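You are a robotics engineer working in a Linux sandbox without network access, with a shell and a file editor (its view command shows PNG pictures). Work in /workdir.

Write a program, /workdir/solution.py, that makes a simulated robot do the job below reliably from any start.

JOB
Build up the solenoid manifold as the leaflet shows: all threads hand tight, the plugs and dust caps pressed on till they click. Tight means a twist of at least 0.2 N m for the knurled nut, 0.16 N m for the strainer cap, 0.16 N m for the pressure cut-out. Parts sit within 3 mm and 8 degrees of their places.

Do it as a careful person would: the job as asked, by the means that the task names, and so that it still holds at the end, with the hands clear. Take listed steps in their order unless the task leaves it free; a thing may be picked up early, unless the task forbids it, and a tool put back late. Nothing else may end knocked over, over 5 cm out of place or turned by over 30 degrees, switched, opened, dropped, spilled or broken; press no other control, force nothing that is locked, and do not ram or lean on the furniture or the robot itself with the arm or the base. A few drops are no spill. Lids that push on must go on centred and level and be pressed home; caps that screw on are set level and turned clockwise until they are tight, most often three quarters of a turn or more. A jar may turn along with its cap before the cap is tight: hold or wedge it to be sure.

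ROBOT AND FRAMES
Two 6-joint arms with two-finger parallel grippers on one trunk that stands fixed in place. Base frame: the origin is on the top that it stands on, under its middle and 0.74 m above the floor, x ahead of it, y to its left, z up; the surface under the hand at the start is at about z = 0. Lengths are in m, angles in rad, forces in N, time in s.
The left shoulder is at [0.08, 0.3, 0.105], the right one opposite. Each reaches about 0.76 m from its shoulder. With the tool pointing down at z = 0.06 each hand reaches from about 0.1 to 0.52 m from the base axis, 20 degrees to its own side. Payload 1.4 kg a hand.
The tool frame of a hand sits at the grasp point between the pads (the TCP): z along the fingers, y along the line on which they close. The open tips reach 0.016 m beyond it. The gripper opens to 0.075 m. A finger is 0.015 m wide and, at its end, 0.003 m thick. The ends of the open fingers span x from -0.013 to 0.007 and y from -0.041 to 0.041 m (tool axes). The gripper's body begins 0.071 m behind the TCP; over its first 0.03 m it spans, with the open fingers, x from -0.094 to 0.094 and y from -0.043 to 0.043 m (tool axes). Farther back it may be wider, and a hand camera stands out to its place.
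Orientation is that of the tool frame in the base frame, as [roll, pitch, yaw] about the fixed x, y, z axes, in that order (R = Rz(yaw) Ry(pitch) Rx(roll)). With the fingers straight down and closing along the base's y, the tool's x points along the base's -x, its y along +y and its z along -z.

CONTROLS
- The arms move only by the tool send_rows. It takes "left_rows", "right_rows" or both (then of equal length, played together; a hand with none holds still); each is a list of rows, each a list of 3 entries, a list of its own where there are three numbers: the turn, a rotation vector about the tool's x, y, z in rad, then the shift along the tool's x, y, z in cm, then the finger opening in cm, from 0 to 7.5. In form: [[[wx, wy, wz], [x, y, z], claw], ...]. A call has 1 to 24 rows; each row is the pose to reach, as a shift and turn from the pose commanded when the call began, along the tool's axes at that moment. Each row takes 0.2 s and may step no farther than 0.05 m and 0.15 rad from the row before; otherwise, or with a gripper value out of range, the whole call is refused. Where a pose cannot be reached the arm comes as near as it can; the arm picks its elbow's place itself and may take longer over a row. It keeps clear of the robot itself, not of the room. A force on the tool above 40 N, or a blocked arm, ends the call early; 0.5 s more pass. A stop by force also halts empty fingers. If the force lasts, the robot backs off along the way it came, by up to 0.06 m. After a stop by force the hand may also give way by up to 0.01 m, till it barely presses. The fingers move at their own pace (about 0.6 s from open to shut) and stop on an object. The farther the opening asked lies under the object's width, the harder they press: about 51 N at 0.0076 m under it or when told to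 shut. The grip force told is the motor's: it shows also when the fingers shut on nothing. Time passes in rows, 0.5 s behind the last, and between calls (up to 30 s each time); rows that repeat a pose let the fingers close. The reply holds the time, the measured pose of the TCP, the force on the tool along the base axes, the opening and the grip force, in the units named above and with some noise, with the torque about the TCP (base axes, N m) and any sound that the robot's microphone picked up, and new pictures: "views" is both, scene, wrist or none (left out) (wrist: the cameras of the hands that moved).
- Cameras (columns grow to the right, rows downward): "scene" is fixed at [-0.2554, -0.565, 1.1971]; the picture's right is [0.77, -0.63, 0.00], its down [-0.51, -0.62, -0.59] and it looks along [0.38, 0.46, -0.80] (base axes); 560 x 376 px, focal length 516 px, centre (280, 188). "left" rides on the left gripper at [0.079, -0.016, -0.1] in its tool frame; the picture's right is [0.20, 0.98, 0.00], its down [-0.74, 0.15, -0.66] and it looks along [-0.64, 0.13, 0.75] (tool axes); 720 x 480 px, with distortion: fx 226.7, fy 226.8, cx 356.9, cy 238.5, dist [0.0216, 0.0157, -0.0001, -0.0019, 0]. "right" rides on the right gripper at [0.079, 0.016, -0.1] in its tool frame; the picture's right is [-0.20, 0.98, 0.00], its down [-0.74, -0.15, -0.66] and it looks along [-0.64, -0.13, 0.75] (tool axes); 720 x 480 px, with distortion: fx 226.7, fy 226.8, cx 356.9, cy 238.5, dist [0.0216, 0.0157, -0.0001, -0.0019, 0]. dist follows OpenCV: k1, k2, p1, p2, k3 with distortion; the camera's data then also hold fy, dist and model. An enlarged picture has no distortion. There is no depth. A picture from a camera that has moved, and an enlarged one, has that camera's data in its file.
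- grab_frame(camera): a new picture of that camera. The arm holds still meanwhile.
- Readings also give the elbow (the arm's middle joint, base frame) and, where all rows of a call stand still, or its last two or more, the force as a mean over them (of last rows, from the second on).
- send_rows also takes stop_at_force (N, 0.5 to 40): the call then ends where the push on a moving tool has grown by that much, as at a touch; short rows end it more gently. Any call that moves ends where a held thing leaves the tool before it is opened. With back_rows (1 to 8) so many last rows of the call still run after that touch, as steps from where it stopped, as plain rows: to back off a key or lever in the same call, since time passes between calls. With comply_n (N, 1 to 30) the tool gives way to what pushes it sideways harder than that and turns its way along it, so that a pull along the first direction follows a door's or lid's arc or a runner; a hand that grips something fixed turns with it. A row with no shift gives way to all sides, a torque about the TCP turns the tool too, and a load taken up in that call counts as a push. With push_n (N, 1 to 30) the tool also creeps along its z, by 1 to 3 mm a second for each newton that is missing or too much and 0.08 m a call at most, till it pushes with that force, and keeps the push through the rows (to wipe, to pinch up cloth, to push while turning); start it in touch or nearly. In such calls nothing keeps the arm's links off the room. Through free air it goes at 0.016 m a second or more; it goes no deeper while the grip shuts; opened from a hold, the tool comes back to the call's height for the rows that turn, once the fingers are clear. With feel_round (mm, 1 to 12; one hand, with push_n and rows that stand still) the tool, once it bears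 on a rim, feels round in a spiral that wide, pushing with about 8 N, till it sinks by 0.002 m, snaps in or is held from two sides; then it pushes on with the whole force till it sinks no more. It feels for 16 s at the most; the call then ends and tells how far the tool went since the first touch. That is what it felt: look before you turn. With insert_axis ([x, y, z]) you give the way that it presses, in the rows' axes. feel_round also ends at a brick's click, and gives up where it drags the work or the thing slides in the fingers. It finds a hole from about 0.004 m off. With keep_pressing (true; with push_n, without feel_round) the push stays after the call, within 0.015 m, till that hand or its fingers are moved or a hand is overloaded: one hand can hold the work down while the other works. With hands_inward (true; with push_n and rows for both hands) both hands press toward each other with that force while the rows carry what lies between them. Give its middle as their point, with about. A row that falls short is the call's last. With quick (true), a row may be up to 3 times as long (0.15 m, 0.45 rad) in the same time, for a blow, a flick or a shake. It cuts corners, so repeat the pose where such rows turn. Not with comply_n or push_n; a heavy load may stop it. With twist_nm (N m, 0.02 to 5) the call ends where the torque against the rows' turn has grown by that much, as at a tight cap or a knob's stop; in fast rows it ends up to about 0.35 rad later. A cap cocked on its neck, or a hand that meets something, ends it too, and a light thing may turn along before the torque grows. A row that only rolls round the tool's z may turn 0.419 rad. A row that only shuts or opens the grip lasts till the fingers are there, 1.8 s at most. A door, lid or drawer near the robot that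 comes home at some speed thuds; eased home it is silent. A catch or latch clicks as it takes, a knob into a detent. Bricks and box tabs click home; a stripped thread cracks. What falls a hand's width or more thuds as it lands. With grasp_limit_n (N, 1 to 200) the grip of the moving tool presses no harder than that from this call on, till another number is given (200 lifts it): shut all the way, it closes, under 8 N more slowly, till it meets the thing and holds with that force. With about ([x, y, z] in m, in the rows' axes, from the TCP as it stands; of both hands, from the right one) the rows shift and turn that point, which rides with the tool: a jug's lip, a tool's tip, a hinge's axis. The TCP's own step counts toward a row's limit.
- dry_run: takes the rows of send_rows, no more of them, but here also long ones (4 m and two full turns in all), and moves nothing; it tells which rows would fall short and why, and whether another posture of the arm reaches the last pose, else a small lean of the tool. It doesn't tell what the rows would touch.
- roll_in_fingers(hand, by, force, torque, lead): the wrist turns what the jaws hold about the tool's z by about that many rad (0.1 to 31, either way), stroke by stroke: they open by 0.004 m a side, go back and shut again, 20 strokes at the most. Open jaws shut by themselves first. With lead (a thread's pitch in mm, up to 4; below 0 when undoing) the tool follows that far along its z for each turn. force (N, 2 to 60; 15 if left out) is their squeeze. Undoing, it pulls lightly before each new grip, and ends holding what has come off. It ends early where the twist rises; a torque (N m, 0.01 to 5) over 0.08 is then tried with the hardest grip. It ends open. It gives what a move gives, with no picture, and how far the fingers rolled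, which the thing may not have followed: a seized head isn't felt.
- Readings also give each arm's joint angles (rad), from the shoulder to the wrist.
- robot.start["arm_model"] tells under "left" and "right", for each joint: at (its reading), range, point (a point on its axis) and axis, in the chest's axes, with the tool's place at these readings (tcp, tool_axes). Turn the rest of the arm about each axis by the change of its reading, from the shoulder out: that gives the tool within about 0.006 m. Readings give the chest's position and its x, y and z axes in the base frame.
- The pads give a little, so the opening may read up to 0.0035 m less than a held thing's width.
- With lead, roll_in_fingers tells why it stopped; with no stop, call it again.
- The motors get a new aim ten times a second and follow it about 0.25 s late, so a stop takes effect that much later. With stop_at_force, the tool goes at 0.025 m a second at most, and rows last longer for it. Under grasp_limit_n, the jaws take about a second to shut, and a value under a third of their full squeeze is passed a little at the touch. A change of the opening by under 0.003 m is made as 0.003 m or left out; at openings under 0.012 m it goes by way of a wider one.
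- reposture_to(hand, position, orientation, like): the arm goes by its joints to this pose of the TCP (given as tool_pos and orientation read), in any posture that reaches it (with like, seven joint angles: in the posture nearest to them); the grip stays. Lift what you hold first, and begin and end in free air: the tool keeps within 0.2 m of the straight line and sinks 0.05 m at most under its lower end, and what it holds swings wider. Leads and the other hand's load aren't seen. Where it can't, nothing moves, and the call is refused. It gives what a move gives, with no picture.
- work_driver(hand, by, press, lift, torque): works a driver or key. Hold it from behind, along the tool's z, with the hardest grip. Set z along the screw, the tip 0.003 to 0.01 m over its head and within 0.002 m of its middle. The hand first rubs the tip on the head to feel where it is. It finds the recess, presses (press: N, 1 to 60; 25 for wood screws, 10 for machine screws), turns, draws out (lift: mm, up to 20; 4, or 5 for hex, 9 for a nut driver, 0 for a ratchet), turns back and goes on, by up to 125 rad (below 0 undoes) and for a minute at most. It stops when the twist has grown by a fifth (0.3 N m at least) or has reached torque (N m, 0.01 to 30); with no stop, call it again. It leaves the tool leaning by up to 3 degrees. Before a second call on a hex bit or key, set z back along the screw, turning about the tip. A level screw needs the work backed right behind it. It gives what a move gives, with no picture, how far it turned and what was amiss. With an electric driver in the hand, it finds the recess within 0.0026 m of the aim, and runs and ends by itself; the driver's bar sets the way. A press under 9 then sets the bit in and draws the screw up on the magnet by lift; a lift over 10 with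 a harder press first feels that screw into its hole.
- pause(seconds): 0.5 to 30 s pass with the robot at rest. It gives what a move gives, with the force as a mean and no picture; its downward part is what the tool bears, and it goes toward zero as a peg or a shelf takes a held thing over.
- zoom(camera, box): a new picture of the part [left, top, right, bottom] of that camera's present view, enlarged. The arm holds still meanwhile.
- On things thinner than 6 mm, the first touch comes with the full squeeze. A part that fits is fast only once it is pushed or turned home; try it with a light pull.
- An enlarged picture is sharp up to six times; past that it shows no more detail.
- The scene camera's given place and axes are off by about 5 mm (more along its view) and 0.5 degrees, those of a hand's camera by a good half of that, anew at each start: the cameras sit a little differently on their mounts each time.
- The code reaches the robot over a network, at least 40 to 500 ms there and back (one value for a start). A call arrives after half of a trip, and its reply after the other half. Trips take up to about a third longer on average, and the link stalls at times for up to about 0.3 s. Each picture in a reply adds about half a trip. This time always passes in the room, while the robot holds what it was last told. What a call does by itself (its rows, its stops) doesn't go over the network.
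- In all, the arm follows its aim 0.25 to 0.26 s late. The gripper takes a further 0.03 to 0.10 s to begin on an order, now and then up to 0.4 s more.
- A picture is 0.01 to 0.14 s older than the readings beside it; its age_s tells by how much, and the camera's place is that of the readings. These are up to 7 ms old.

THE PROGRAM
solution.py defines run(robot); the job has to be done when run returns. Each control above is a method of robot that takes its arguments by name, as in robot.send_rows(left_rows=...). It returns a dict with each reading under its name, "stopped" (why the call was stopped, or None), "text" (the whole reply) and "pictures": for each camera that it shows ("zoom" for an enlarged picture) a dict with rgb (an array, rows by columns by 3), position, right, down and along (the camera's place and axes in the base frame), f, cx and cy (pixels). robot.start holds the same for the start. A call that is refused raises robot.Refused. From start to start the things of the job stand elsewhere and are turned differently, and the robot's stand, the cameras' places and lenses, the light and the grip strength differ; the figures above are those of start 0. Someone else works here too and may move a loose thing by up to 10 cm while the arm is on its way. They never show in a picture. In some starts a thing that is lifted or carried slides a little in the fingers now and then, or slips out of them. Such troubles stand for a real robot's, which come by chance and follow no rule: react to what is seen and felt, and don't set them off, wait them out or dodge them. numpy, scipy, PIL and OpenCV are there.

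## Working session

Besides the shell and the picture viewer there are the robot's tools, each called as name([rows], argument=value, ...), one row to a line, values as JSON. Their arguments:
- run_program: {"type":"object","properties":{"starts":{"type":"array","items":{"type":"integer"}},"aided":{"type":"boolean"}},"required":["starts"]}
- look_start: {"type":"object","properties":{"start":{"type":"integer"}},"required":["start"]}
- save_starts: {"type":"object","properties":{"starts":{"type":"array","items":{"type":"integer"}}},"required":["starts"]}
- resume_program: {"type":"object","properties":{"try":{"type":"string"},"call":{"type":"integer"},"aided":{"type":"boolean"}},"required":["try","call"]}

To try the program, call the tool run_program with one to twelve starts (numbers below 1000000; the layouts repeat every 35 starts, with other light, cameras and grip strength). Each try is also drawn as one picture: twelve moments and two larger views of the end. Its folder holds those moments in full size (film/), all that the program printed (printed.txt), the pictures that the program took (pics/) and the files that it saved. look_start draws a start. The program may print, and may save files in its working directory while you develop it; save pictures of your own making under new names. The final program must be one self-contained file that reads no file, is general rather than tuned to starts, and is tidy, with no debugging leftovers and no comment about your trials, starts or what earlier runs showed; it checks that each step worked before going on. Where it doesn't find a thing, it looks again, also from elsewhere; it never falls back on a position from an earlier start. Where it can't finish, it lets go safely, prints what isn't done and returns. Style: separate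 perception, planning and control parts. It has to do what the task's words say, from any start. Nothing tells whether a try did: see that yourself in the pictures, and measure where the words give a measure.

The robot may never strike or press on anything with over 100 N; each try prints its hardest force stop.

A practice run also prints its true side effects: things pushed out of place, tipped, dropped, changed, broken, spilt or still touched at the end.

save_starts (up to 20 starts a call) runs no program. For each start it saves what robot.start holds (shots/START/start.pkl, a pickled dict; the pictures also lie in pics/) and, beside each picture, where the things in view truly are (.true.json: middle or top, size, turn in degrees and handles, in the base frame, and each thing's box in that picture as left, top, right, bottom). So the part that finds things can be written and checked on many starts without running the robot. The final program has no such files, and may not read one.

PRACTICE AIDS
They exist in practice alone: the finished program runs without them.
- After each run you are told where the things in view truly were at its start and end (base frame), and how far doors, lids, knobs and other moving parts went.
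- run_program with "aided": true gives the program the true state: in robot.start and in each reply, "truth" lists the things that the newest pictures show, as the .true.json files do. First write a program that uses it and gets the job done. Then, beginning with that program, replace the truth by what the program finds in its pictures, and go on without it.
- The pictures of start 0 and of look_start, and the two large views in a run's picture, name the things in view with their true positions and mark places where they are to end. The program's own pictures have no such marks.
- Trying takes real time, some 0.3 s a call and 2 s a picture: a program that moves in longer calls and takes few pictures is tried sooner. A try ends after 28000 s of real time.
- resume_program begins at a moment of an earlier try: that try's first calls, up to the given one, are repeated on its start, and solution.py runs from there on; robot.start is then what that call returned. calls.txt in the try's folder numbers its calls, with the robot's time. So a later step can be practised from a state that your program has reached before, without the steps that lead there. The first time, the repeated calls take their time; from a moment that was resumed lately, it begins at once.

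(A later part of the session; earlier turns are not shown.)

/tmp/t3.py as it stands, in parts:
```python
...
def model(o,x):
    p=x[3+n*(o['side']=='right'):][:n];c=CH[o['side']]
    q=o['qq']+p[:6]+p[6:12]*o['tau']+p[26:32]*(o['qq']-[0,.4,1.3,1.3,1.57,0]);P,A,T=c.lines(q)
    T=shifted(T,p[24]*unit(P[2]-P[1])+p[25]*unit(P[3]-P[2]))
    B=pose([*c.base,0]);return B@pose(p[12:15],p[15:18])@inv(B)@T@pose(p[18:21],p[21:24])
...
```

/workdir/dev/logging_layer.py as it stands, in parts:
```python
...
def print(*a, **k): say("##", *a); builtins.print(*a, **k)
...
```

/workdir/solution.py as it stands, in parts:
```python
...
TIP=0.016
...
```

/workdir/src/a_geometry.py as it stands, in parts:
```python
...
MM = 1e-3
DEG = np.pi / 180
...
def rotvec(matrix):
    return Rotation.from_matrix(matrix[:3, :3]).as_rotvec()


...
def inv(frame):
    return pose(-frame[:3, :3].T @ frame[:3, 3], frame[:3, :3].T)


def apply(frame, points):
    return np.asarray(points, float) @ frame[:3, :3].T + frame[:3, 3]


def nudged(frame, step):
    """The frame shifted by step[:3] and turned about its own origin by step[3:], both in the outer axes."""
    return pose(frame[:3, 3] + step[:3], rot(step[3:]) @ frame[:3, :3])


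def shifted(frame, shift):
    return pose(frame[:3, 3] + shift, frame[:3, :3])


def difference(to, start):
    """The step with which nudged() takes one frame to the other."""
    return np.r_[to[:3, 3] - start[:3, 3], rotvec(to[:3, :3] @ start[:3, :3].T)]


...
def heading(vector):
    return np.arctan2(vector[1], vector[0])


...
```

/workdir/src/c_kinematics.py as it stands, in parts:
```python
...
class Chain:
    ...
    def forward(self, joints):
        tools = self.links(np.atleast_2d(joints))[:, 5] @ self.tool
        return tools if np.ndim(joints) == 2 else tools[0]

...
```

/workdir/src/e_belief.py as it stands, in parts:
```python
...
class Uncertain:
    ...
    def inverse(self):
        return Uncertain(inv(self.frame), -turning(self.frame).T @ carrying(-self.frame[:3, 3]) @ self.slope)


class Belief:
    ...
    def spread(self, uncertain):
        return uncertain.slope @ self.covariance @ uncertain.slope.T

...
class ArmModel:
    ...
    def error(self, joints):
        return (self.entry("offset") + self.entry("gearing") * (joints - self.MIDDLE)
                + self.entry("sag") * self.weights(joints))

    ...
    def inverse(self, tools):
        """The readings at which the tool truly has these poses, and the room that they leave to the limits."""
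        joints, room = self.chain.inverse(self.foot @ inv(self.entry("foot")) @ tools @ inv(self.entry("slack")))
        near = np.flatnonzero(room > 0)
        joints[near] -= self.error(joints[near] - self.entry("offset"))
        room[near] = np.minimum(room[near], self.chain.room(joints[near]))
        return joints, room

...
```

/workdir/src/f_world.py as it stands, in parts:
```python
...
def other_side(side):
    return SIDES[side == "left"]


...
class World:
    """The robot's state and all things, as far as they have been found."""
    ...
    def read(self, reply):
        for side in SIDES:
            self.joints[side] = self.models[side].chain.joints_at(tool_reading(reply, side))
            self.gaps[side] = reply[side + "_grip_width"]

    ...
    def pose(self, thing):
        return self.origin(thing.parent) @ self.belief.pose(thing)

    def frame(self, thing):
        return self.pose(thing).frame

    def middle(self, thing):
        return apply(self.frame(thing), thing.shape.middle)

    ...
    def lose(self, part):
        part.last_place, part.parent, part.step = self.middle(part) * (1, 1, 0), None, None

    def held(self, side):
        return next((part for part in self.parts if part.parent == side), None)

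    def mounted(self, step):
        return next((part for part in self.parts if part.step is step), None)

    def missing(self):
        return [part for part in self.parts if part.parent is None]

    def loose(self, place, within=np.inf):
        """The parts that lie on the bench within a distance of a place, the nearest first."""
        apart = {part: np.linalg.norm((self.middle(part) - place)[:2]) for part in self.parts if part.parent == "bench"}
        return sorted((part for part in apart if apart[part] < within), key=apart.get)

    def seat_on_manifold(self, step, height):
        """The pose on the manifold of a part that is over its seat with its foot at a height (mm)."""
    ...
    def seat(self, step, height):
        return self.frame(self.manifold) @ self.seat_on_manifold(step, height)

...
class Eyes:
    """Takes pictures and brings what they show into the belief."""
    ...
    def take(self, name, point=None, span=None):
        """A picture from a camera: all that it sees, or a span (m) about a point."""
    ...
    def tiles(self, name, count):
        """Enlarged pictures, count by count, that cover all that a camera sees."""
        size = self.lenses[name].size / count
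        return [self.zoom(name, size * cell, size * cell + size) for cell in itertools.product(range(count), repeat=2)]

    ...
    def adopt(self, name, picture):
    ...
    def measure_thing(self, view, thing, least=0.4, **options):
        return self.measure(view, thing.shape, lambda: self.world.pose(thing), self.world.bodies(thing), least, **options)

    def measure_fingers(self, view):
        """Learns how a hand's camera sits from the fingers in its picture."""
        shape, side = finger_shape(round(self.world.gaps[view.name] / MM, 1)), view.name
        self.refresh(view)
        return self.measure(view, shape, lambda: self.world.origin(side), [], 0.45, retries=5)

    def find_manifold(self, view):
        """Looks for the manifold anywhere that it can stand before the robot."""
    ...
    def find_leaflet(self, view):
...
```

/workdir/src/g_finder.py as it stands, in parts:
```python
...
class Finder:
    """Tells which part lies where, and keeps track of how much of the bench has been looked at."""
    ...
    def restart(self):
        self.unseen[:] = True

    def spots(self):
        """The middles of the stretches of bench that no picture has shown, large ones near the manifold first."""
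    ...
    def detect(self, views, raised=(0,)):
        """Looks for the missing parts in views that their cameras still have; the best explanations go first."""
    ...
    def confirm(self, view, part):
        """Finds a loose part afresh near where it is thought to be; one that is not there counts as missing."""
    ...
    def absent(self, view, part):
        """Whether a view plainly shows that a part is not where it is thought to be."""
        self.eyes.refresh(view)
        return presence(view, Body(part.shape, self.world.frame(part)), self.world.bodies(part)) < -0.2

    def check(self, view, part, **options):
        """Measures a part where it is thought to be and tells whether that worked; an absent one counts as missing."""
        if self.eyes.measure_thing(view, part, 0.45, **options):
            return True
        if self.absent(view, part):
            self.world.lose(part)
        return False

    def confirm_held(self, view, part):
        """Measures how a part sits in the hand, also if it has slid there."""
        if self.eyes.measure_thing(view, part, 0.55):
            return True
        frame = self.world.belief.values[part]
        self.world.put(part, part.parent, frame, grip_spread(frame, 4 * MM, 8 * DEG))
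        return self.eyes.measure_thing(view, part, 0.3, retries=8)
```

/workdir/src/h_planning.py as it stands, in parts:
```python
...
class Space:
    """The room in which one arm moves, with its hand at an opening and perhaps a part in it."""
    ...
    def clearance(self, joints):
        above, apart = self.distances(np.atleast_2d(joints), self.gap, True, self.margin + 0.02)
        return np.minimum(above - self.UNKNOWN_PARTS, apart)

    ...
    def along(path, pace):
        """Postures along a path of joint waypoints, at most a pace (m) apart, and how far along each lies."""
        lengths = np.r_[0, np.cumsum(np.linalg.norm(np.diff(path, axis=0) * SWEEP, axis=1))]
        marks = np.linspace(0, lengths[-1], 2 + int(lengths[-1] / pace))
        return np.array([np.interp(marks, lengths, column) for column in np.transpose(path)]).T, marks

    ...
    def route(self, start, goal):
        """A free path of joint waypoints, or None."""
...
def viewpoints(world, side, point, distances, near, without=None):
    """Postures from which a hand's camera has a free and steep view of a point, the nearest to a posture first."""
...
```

```bash
cd /workdir && cat > src/i_control.py <<'P'
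# =====================================================================================================================
# Control: moving one arm, and the moves that put a part on its seat
# =====================================================================================================================


class Trouble(Exception):
    """Something went otherwise than planned."""


class Stopped(Trouble):
    """The robot ended a move early."""


class Arm:
    """Moves an arm in true poses. Its commands lead the readings by what friction and weight hold the joints back."""

    MOST_LEAD = 0.025
    STIFFNESS = np.array([80, 90, 90, 10, 10, 10])  # N m per radian that a joint lags behind its command.
    FULL_GRIP = 50

    def __init__(self, robot, world, side):
        self.robot, self.world, self.side, self.model = robot, world, side, world.models[side]
        self.command, self.lead, self.opening = self.joints, np.zeros(6), WIDEST
        self.doubt, self.clicked, self.reply = 0.0, False, robot.start

    @property
    def joints(self):
        return self.world.joints[self.side]

    @property
    def tool(self):
        return self.model.tool(self.joints).frame

    @property
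    def gap(self):
        return self.world.gaps[self.side]

    def reading(self, name):
        return self.reply[f"{self.side}_{name}"]

    def joints_for(self, tools):
        joints, room = self.model.inverse(np.reshape(tools, (-1, 4, 4)))
        if room.min() < 0.003:
            raise Trouble("a pose is out of reach")
        return joints

    def send(self, commands, **options):
        """Plays rows of joint commands."""
        chain = self.model.chain
        commands = np.clip(commands, chain.limits[:, 0] + 0.004, chain.limits[:, 1] - 0.004)
        for rows in np.array_split(commands, 1 + (len(commands) - 1) // 24):
            steps = inv(chain.forward(self.command)) @ chain.forward(rows)
            entries = [[rotvec(step).tolist(), (100 * step[:3, 3]).tolist(), 100 * float(self.opening)] for step in steps]
            try:
                self.reply = reply = self.robot.send_rows(**{self.side + "_rows": entries}, **options)
            except self.robot.Refused as refusal:
                raise Trouble(f"a move was refused: {refusal}") from refusal
            self.world.read(reply)
            self.command = rows[-1]
            self.clicked |= any(sound in str(reply.get("heard")) for sound in ("snap", "click"))
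            if reply["stopped"] or "out of reach" in reply["text"]:
                self.command, self.lead, self.doubt = self.joints, np.zeros(6), 1.0
                raise Stopped(reply["stopped"] or "the arm fell short")

    def reckon(self):
        """After a stop the command is not known; in free air it lies close to the reading."""
        self.command = self.command + self.doubt * (self.joints - self.command)
        self.doubt /= 1 + self.doubt

    def rows_along(self, postures, paces):
        """Picks rows from close postures so that each step is allowed and moves the hand by about its pace (m)."""
        tools = self.model.chain.forward(postures)
        shifts = np.linalg.norm(np.diff(tools[:, :3, 3], axis=0), axis=1)
        turns = Rotation.from_matrix(tools[1:, :3, :3] @ tools[:-1, :3, :3].transpose(0, 2, 1)).magnitude()
        swings = np.abs(np.diff(postures, axis=0)).max(1)
        efforts = np.max([shifts / 0.042, turns / 0.13, (shifts + 0.06 * swings) / paces], axis=0)
        efforts = np.r_[0, np.cumsum(efforts + 1e-9)]
        marks = np.linspace(0, efforts[-1], 2 + int(efforts[-1]))[1:]
        return np.array([np.interp(marks, efforts, column) for column in postures.T]).T

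    def travel(self, goal, opening=None):
        """Goes to a posture along a free path, the slower the nearer it comes to anything or to its end."""
        space = Space(self.world, self.side, self.gap if opening is None else max(self.gap, opening))
        path = space.route(self.joints, goal)
        if path is None:
            raise Trouble("there is no free way")
        postures, marks = space.along(path, 0.004)
        room = np.minimum(np.interp(marks, marks[::4], space.clearance(postures[::4])), 0.6 * (marks[-1] - marks))
        postures += np.linspace(self.command - self.joints, np.zeros(6), len(postures))
        self.opening, self.lead = self.opening if opening is None else opening, np.zeros(6)
        self.send(np.r_[self.rows_along(postures, np.clip(1.5 * room[1:], 0.012, 0.07)), [goal]],
                  **({} if opening is None else {"grasp_limit_n": self.FULL_GRIP}))
        self.reckon()

    def follow(self, tools, pace=0.012, rests=2, **options):
        """Moves the command through true poses that lie close together."""
        rows = self.rows_along(np.r_[[self.command], self.joints_for(tools) + self.lead], pace)
        self.send(np.r_[rows, rows[[-1] * rests]], **options)

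    def glide(self, tool, pace=0.012, rests=2):
        """Moves the command along a straight line to a true pose."""
        start = self.model.tool(self.command - self.lead).frame
        way = difference(tool, start)
        self.follow([nudged(start, share * way) for share in np.linspace(0, 1, 12)[1:]], pace, rests)

    def correct(self, tool, within, tries):
        """In free air, makes up for the joints' lag until the tool is at a true pose to within a distance (m)."""
        for left in range(tries, -1, -1):
            self.lead = np.clip(self.command - self.joints, -self.MOST_LEAD, self.MOST_LEAD)
            if not left or np.linalg.norm(difference(tool, self.tool) * [1, 1, 0.4, 0.02, 0.02, 0.01]) < within:
                break
            self.glide(tool, 0.004)

    def settle(self, tool, within, pace=0.012, tries=4):
        self.glide(tool, pace)
        self.correct(tool, within, tries)

    def rise(self, height):
        """Goes straight up by a height, or by as much of it as is in reach."""
        tools = np.array([shifted(self.tool, share * height * Z) for share in np.linspace(0, 1, 9)])
        reached = np.cumprod(self.model.inverse(tools)[1] > 0.005).sum()
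        if reached > 1:
            self.glide(tools[reached - 1], rests=1)

    def work_fingers(self, opening, done, **options):
        self.opening = opening
        for _ in range(4):
            with contextlib.suppress(Stopped):
                self.send(self.command[None], **options)
            if done():
                break

    def grip(self, force):
        self.work_fingers(0.0, lambda: self.reading("finger_force") > 0.75 * min(force, 35), grasp_limit_n=force)

    def release(self, opening):
        self.work_fingers(opening, lambda: self.gap > opening - 1.5 * MM)
        self.reckon()

    def holds(self, width):
        return -6.5 * MM < self.gap - width < 3 * MM

    def push(self, point, forces):
        """Leans straight down on a point with growing forces until something clicks, and eases off again."""
        jacobian = self.model.chain.jacobian(self.joints + self.model.error(self.joints[None])[0])
        give, eased = jacobian.T @ np.r_[-Z, np.cross(point - self.tool[:3, 3], -Z)] / self.STIFFNESS, self.command
        with contextlib.suppress(Stopped):
            for force in forces:
                rows = self.rows_along(np.linspace(self.command, eased + force * give, 12), 0.008)
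                self.send(np.r_[rows, rows[[-1, -1]]])
                if self.clicked:
                    break
            self.send(self.rows_along(np.linspace(self.command, eased, 12), 0.02))


class Seating:
    """Puts a held part onto its seat. Heights are those of the part's foot over the bench, in millimetres."""

    OVERSHOOT = 3.5  # How far below a height the command goes, so that the lagging arm gets there.
    TWIST, LAST_TWIST = 0.25, 0.3  # N m at which a stroke ends, and at which the stroke that makes sure ends.

    def __init__(self, arm, part, hold):
        self.arm, self.world, self.part, self.hold, self.step = arm, arm.world, part, hold, hold.station.step
        self.spin = pose(turn=heading((inv(hold.station.frame) @ hold.tool @ self.in_hand)[:, 0]) * Z)
        arm.clicked = False

    @property
    def in_hand(self):
        return self.world.belief.values[self.part]

    @property
    def height(self):
        return (self.arm.tool @ self.in_hand)[2, 3] / MM

    @property
    def turn(self):
        """How far clockwise the hand has turned from its hold."""
        return (0.6 - heading((self.arm.tool @ inv(self.tool(0)))[:, 0])) % (2 * np.pi) - 0.6

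    def tool(self, height, turn=0.0):
        return self.world.seat(self.step, height) @ self.spin @ pose(turn=-turn * Z) @ inv(self.in_hand)

    def hover(self, over, within):
        self.arm.settle(self.tool(self.step.mouth + over), within, 0.004)

    def lower(self, height):
        """Lets the part down to a height, and stirs it in growing circles where it catches."""
        start = max(self.height, height)
        for stage in np.linspace(start, height, 2 + int((start - height) / 14))[1:]:
            for radius in (0, 1.5 * MM, 3 * MM, 4.5 * MM):
                if radius:
                    self.stir(radius)
                self.arm.glide(self.tool(stage - self.OVERSHOOT), 0.003)
                if self.height < stage + 1.8:
                    break
            else:
                raise Trouble(f"the {self.part.kind.name} catches on its seat")

    def stir(self, radius):
        height, twist = self.height - self.OVERSHOOT, 0 if self.part.kind.turned else 4 * DEG
        self.arm.follow([shifted(self.tool(height, twist * np.sin(k * np.pi / 4.75)),
                                 radius * min(1, (1 + k) / 3, (19 - k) / 3) * np.array([np.cos(k), np.sin(k), 0]))
                         for k in range(20)], 0.005)

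    def press(self):
        """Presses the part on as hard as the grip bears; tells whether it clicked."""
        if not self.arm.clicked:
            self.arm.grip(35)
            self.arm.push(self.world.seat(self.step, self.height)[:3, 3], (12, 20))
        return self.arm.clicked

    def poke(self):
        """Presses the part, once it is let go, home with the shut finger tips; tells whether it clicked."""
        arm, turn = self.arm, self.arm.tool[:3, :3]
        top = self.world.seat(self.step, self.step.rest)[:3, 3] + self.part.kind.height * Z
        lowest = np.interp(turn[2, 0], [-0.05, 0.05], [FINGER_FRONT, FINGER[0][1]])
        tool = pose(top - turn @ np.array([lowest * MM, 0, TIP]), turn)
        arm.settle(shifted(tool, 7 * MM * Z), 1.5 * MM, tries=2)
        arm.grip(30)
        arm.settle(shifted(tool, 3 * MM * Z), 0.7 * MM, 0.004)
        arm.glide(shifted(tool, -self.OVERSHOOT * MM * Z), 0.003)
        arm.push(top, (22, 28, 33, 38))
        arm.rise(15 * MM)
        arm.release(self.hold.opening)
        return arm.clicked

    def screw(self):
        """Turns the part stroke by stroke until two strokes in a row meet the twist; tells whether they did."""
        step, first, turned, resisted = self.step, min(self.height, self.step.rest), 0.0, False
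        self.arm.grip(38)
        while turned < step.turn + 25:
            height = np.interp(turned + self.hold.stroke / 2, [0, step.turn], [first, step.seat])
            if turned:
                self.regrip(height, Arm.FULL_GRIP if resisted or turned > step.turn else 38)
            if not resisted:
                resisted = self.stroke(height, self.hold.stroke, 0.01, self.TWIST)
            elif self.stroke(height, min(self.hold.stroke, 0.8), 0.003, self.LAST_TWIST):
                return True
            else:
                resisted = False
            turned += max(self.turn, 0.1)
        return False

    def stroke(self, height, angle, pace, twist):
        """Turns the part clockwise with a light push; tells whether it resisted with the twist."""
        try:
            self.arm.follow([self.tool(height - 1.5, turn) for turn in np.linspace(0, angle, 24)], pace, 1, twist_nm=twist)
        except Stopped as stop:
            if "torque" not in str(stop):
                raise
            return True
        return self.arm.reading("torque")[2] > twist + 0.05

    def regrip(self, height, force):
        self.arm.release(self.hold.opening)
        self.arm.follow([self.tool(height, turn) for turn in np.linspace(max(self.turn, 0), 0, 24)], 0.02)
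        self.arm.correct(self.tool(height), 1.2 * MM, 2)
        self.arm.grip(force)
        if not self.arm.holds(self.hold.width):
            raise Trouble(f"the {self.part.kind.name} is no longer between the fingers")

    def leave(self):
        """Lets go of the part on its seat and draws the hand out."""
        step = self.step
        self.arm.release(self.hold.opening)
        self.world.mount(self.part, step, step.seat, 4 * MM)
        self.arm.rise(self.hold.station.lift + (step.rest - step.seat) * MM)
P
cat > src/j_job.py <<'P'
# =====================================================================================================================
# The job: looking round, handling the parts, and the order of work
# =====================================================================================================================


class Scout:
    """Takes the cameras to where they see what is needed."""

    NEAR, FAR = (0.06, 0.09, 0.12), (0.14, 0.18, 0.22)

    def __init__(self, robot, world):
        self.robot, self.world, self.eyes = robot, world, Eyes(robot, world)
        self.finder = Finder(self.eyes)
        self.arms = {side: Arm(robot, world, side) for side in SIDES}

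    def park(self, *sides):
        for side in sides:
            if np.abs(self.arms[side].joints - PARKED).max() > 0.1:
                self.arms[side].travel(PARKED)

    def arm(self, side):
        """An arm to work with, once the other is out of its way."""
        self.park(other_side(side))
        return self.arms[side]

    def look_with(self, side, point, distances, near, without=None):
        """Brings a hand's camera to where it sees a point; tells whether there is such a place."""
        for joints in itertools.islice(viewpoints(self.world, side, point, distances, near, without), 4):
            with contextlib.suppress(Trouble):
                self.arm(side).travel(joints)
                return True
        return False

    def look_at(self, point, distances, without=None, span=None, roll=0.0):
        """A picture of a point, or None, from the nearer hand that can get there; roll asks for another side."""
        for side in sorted(SIDES, key=lambda side: np.linalg.norm(point[:2] - self.world.models[side].chain.base)):
            near = self.arms[side].joints.copy()
            near[5] -= np.copysign(roll, near[5])
            if self.look_with(side, point, distances, near, without):
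                return self.eyes.take(side, point if span else None, span)
        return None

    def prepare(self):
        """Finds the manifold and the leaflet, learns the arms' errors from them, and looks for the parts."""
        world, eyes = self.world, self.eyes
        for view in self.overviews():
            if eyes.find_manifold(view):
                eyes.find_leaflet(view)
                break
        else:
            raise Trouble("the manifold is not to be found")
        self.park(*SIDES)
        if not world.leaflet.parent:
            eyes.find_leaflet(eyes.take("scene"))
        eyes.measure_thing(eyes.take("scene", world.frame(world.manifold)[:3, 3], 0.5), world.manifold)
        for side in SIDES:
            self.calibrate(side)
        self.search(lambda: not world.missing())

    def overviews(self):
        yield self.eyes.adopt("scene", self.robot.start["pictures"]["scene"])
        self.park(*SIDES)
        yield self.eyes.take("scene")
        for side in SIDES:
            self.arm(side).travel(FOLDED - [0, 0.1, 0.3, 0, 0, 0])
            yield self.eyes.take(side)

    def calibrate(self, side):
        world, eyes = self.world, self.eyes
        for x, distances, roll in ((0, (0.2, 0.25, 0.3), 0), (-0.06, (0.1, 0.15, 0.2, 0.3), 1.2),
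                                   (0.06, (0.1, 0.15, 0.2, 0.3), -1.2)):
            point = apply(world.frame(world.manifold), (x, 0, 0.04))
            if self.look_with(side, point, distances, np.r_[self.arms[side].joints[0], FOLDED[1:5], roll], world.manifold):
                view = eyes.take(side)
                eyes.measure_fingers(view)
                eyes.measure_thing(view, world.manifold, retries=10)

    def search(self, content, thorough=False):
        """Looks for the missing parts from one place after another, until content() says that it may stop."""
        for views, perched in self.sweeps(thorough):
            self.finder.detect(list(filter(None, views)), perched)
            if content():
                break

    def sweeps(self, thorough):
        """Views of where parts were last, of the whole bench, of what that left hidden, and of all from close by."""
        world, finder = self.world, self.finder
        places = [part.last_place for part in world.missing() if part.last_place is not None]
        centre = places[-1] if places else world.frame(world.manifold)[:3, 3]
        finder.restart()
        for place in places:
            yield [self.look_at(place, self.FAR)], False
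        self.park(*SIDES)
        yield self.eyes.tiles("scene", 3), False
        for spot in itertools.islice(finder.spots(centre), 16):
            yield [self.look_at(spot, self.FAR)], False
        if thorough:
            for part in world.loose(centre):
                world.lose(part)
            finder.restart()
            for spot in itertools.islice(finder.spots(centre), 60):
                yield [self.look_at(spot, self.NEAR)], True

    def inspect(self, view, part):
        """Measures a loose part and its neighbours in a close view; a part that is not there is trouble."""
        if view is None or not self.finder.confirm(view, part):
            raise Trouble(f"the {part.kind.name} is not to be seen where it was")
        for other in self.world.loose(self.world.middle(part), 0.08)[1:]:
            self.finder.check(view, other)
        if self.world.missing():
            self.finder.detect([view])

    def sight_seat(self, side, part, step):
        """Measures how a held part lies to its seat."""
        world, eyes = self.world, self.eyes
        view = eyes.take(side, world.middle(part), 0.2)
        eyes.measure_thing(view, world.manifold)
        if coil := step.base and world.mounted(step.base):
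            eyes.measure_thing(view, coil)
        self.finder.confirm_held(view, part)

    def looks_seated(self, side, part):
        """Whether a part that was just put on is as low as it should be; one that is not there is trouble."""
        world, step, view = self.world, part.step, self.eyes.take(side, self.world.middle(part), 0.2)
        if not self.finder.confirm_mounted(view, part):
            view = self.look_at(world.middle(part), self.NEAR, part, 0.2, roll=1.5) or view
            if not self.finder.confirm_mounted(view, part) and self.finder.absent(view, part):
                world.lose(part)
                raise Trouble(f"the {part.kind.name} did not stay on its seat")
        doubt = np.sqrt(world.belief.spread(world.belief.pose(part))[2, 2])
        return world.belief.values[part][2, 3] < (step.seat + 2.5) * MM + 2 * doubt

    def review(self):
        """Looks over the finished manifold; an outer part that is plainly gone counts as missing."""
        world = self.world
        for steps in ([step for step in STEPS if step.method != "slide" and low < world.seat_on_manifold(step, 0)[0, 3] < high]
                      for low, high in ((-1, -0.1), (-0.1, 0.1), (0.1, 1))):
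            parts = list(filter(None, map(world.mounted, steps)))
            point = np.mean([world.middle(part) for part in parts], axis=0) + 0.03 * Z if parts else None
            view = self.look_at(point, self.FAR, span=0.3) if parts else None
            if view and self.eyes.measure_thing(view, world.manifold):
                for part in parts:
                    self.finder.check(view, part)


class Job:
    """Brings the parts onto the manifold one step after another, and makes good what goes wrong."""

    MOVES = 24  # The most moves, good and bad, that one part gets.

    def __init__(self, robot):
        self.world = World(robot.start)
        self.scout = Scout(robot, self.world)
        self.eyes, self.finder, self.arms = self.scout.eyes, self.scout.finder, self.scout.arms
        self.failed_holds, self.unsure, self.unconfirmed = [], set(), []

    def run(self):
        try:
            self.scout.prepare()
            for _ in range(2):
                for step in STEPS:
                    if not self.world.mounted(step):
                        self.do(step)
                self.scout.review()
                if all(map(self.world.mounted, STEPS)):
                    break
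        except Trouble as trouble:
            print(f"Stopped: {trouble}.")
        finally:
            self.finish()

    def finish(self):
        """Puts down what is still held, takes the hands away and tells what is not done."""
        for side in SIDES:
            with contextlib.suppress(Trouble):
                if part := self.world.held(side):
                    self.clear(part)
            with contextlib.suppress(Trouble):
                self.arms[side].release(WIDEST) if self.world.held(side) else None
                self.scout.park(side)
        for number, step in enumerate(STEPS, 1):
            if not self.world.mounted(step):
                print(f"Not done: part {number}, the {step.kind.name}.")
            elif step in self.unconfirmed:
                print(f"Not known to be home: part {number}, the {step.kind.name}.")

    def do(self, step):
        """Puts one part on and makes sure that it is home."""
        self.failed_holds, fittings, last = [], 0, "it did not go home"
        self.clear_ahead(step)
        for _ in range(self.MOVES):
            try:
                part = self.choose(step)
                if (felt := self.advance(part, step)) is not None:
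                    fittings += 1
                    if self.scout.looks_seated(self.working, part) + (fittings > 1) and felt:
                        return
            except Trouble as trouble:
                last = trouble
            if fittings >= 3 and self.world.mounted(step):
                break
        if not self.world.mounted(step):
            raise Trouble(f"the {step.kind.name} could not be put on ({last})")
        self.unconfirmed.append(step)
P
```

```text
(no output)
```

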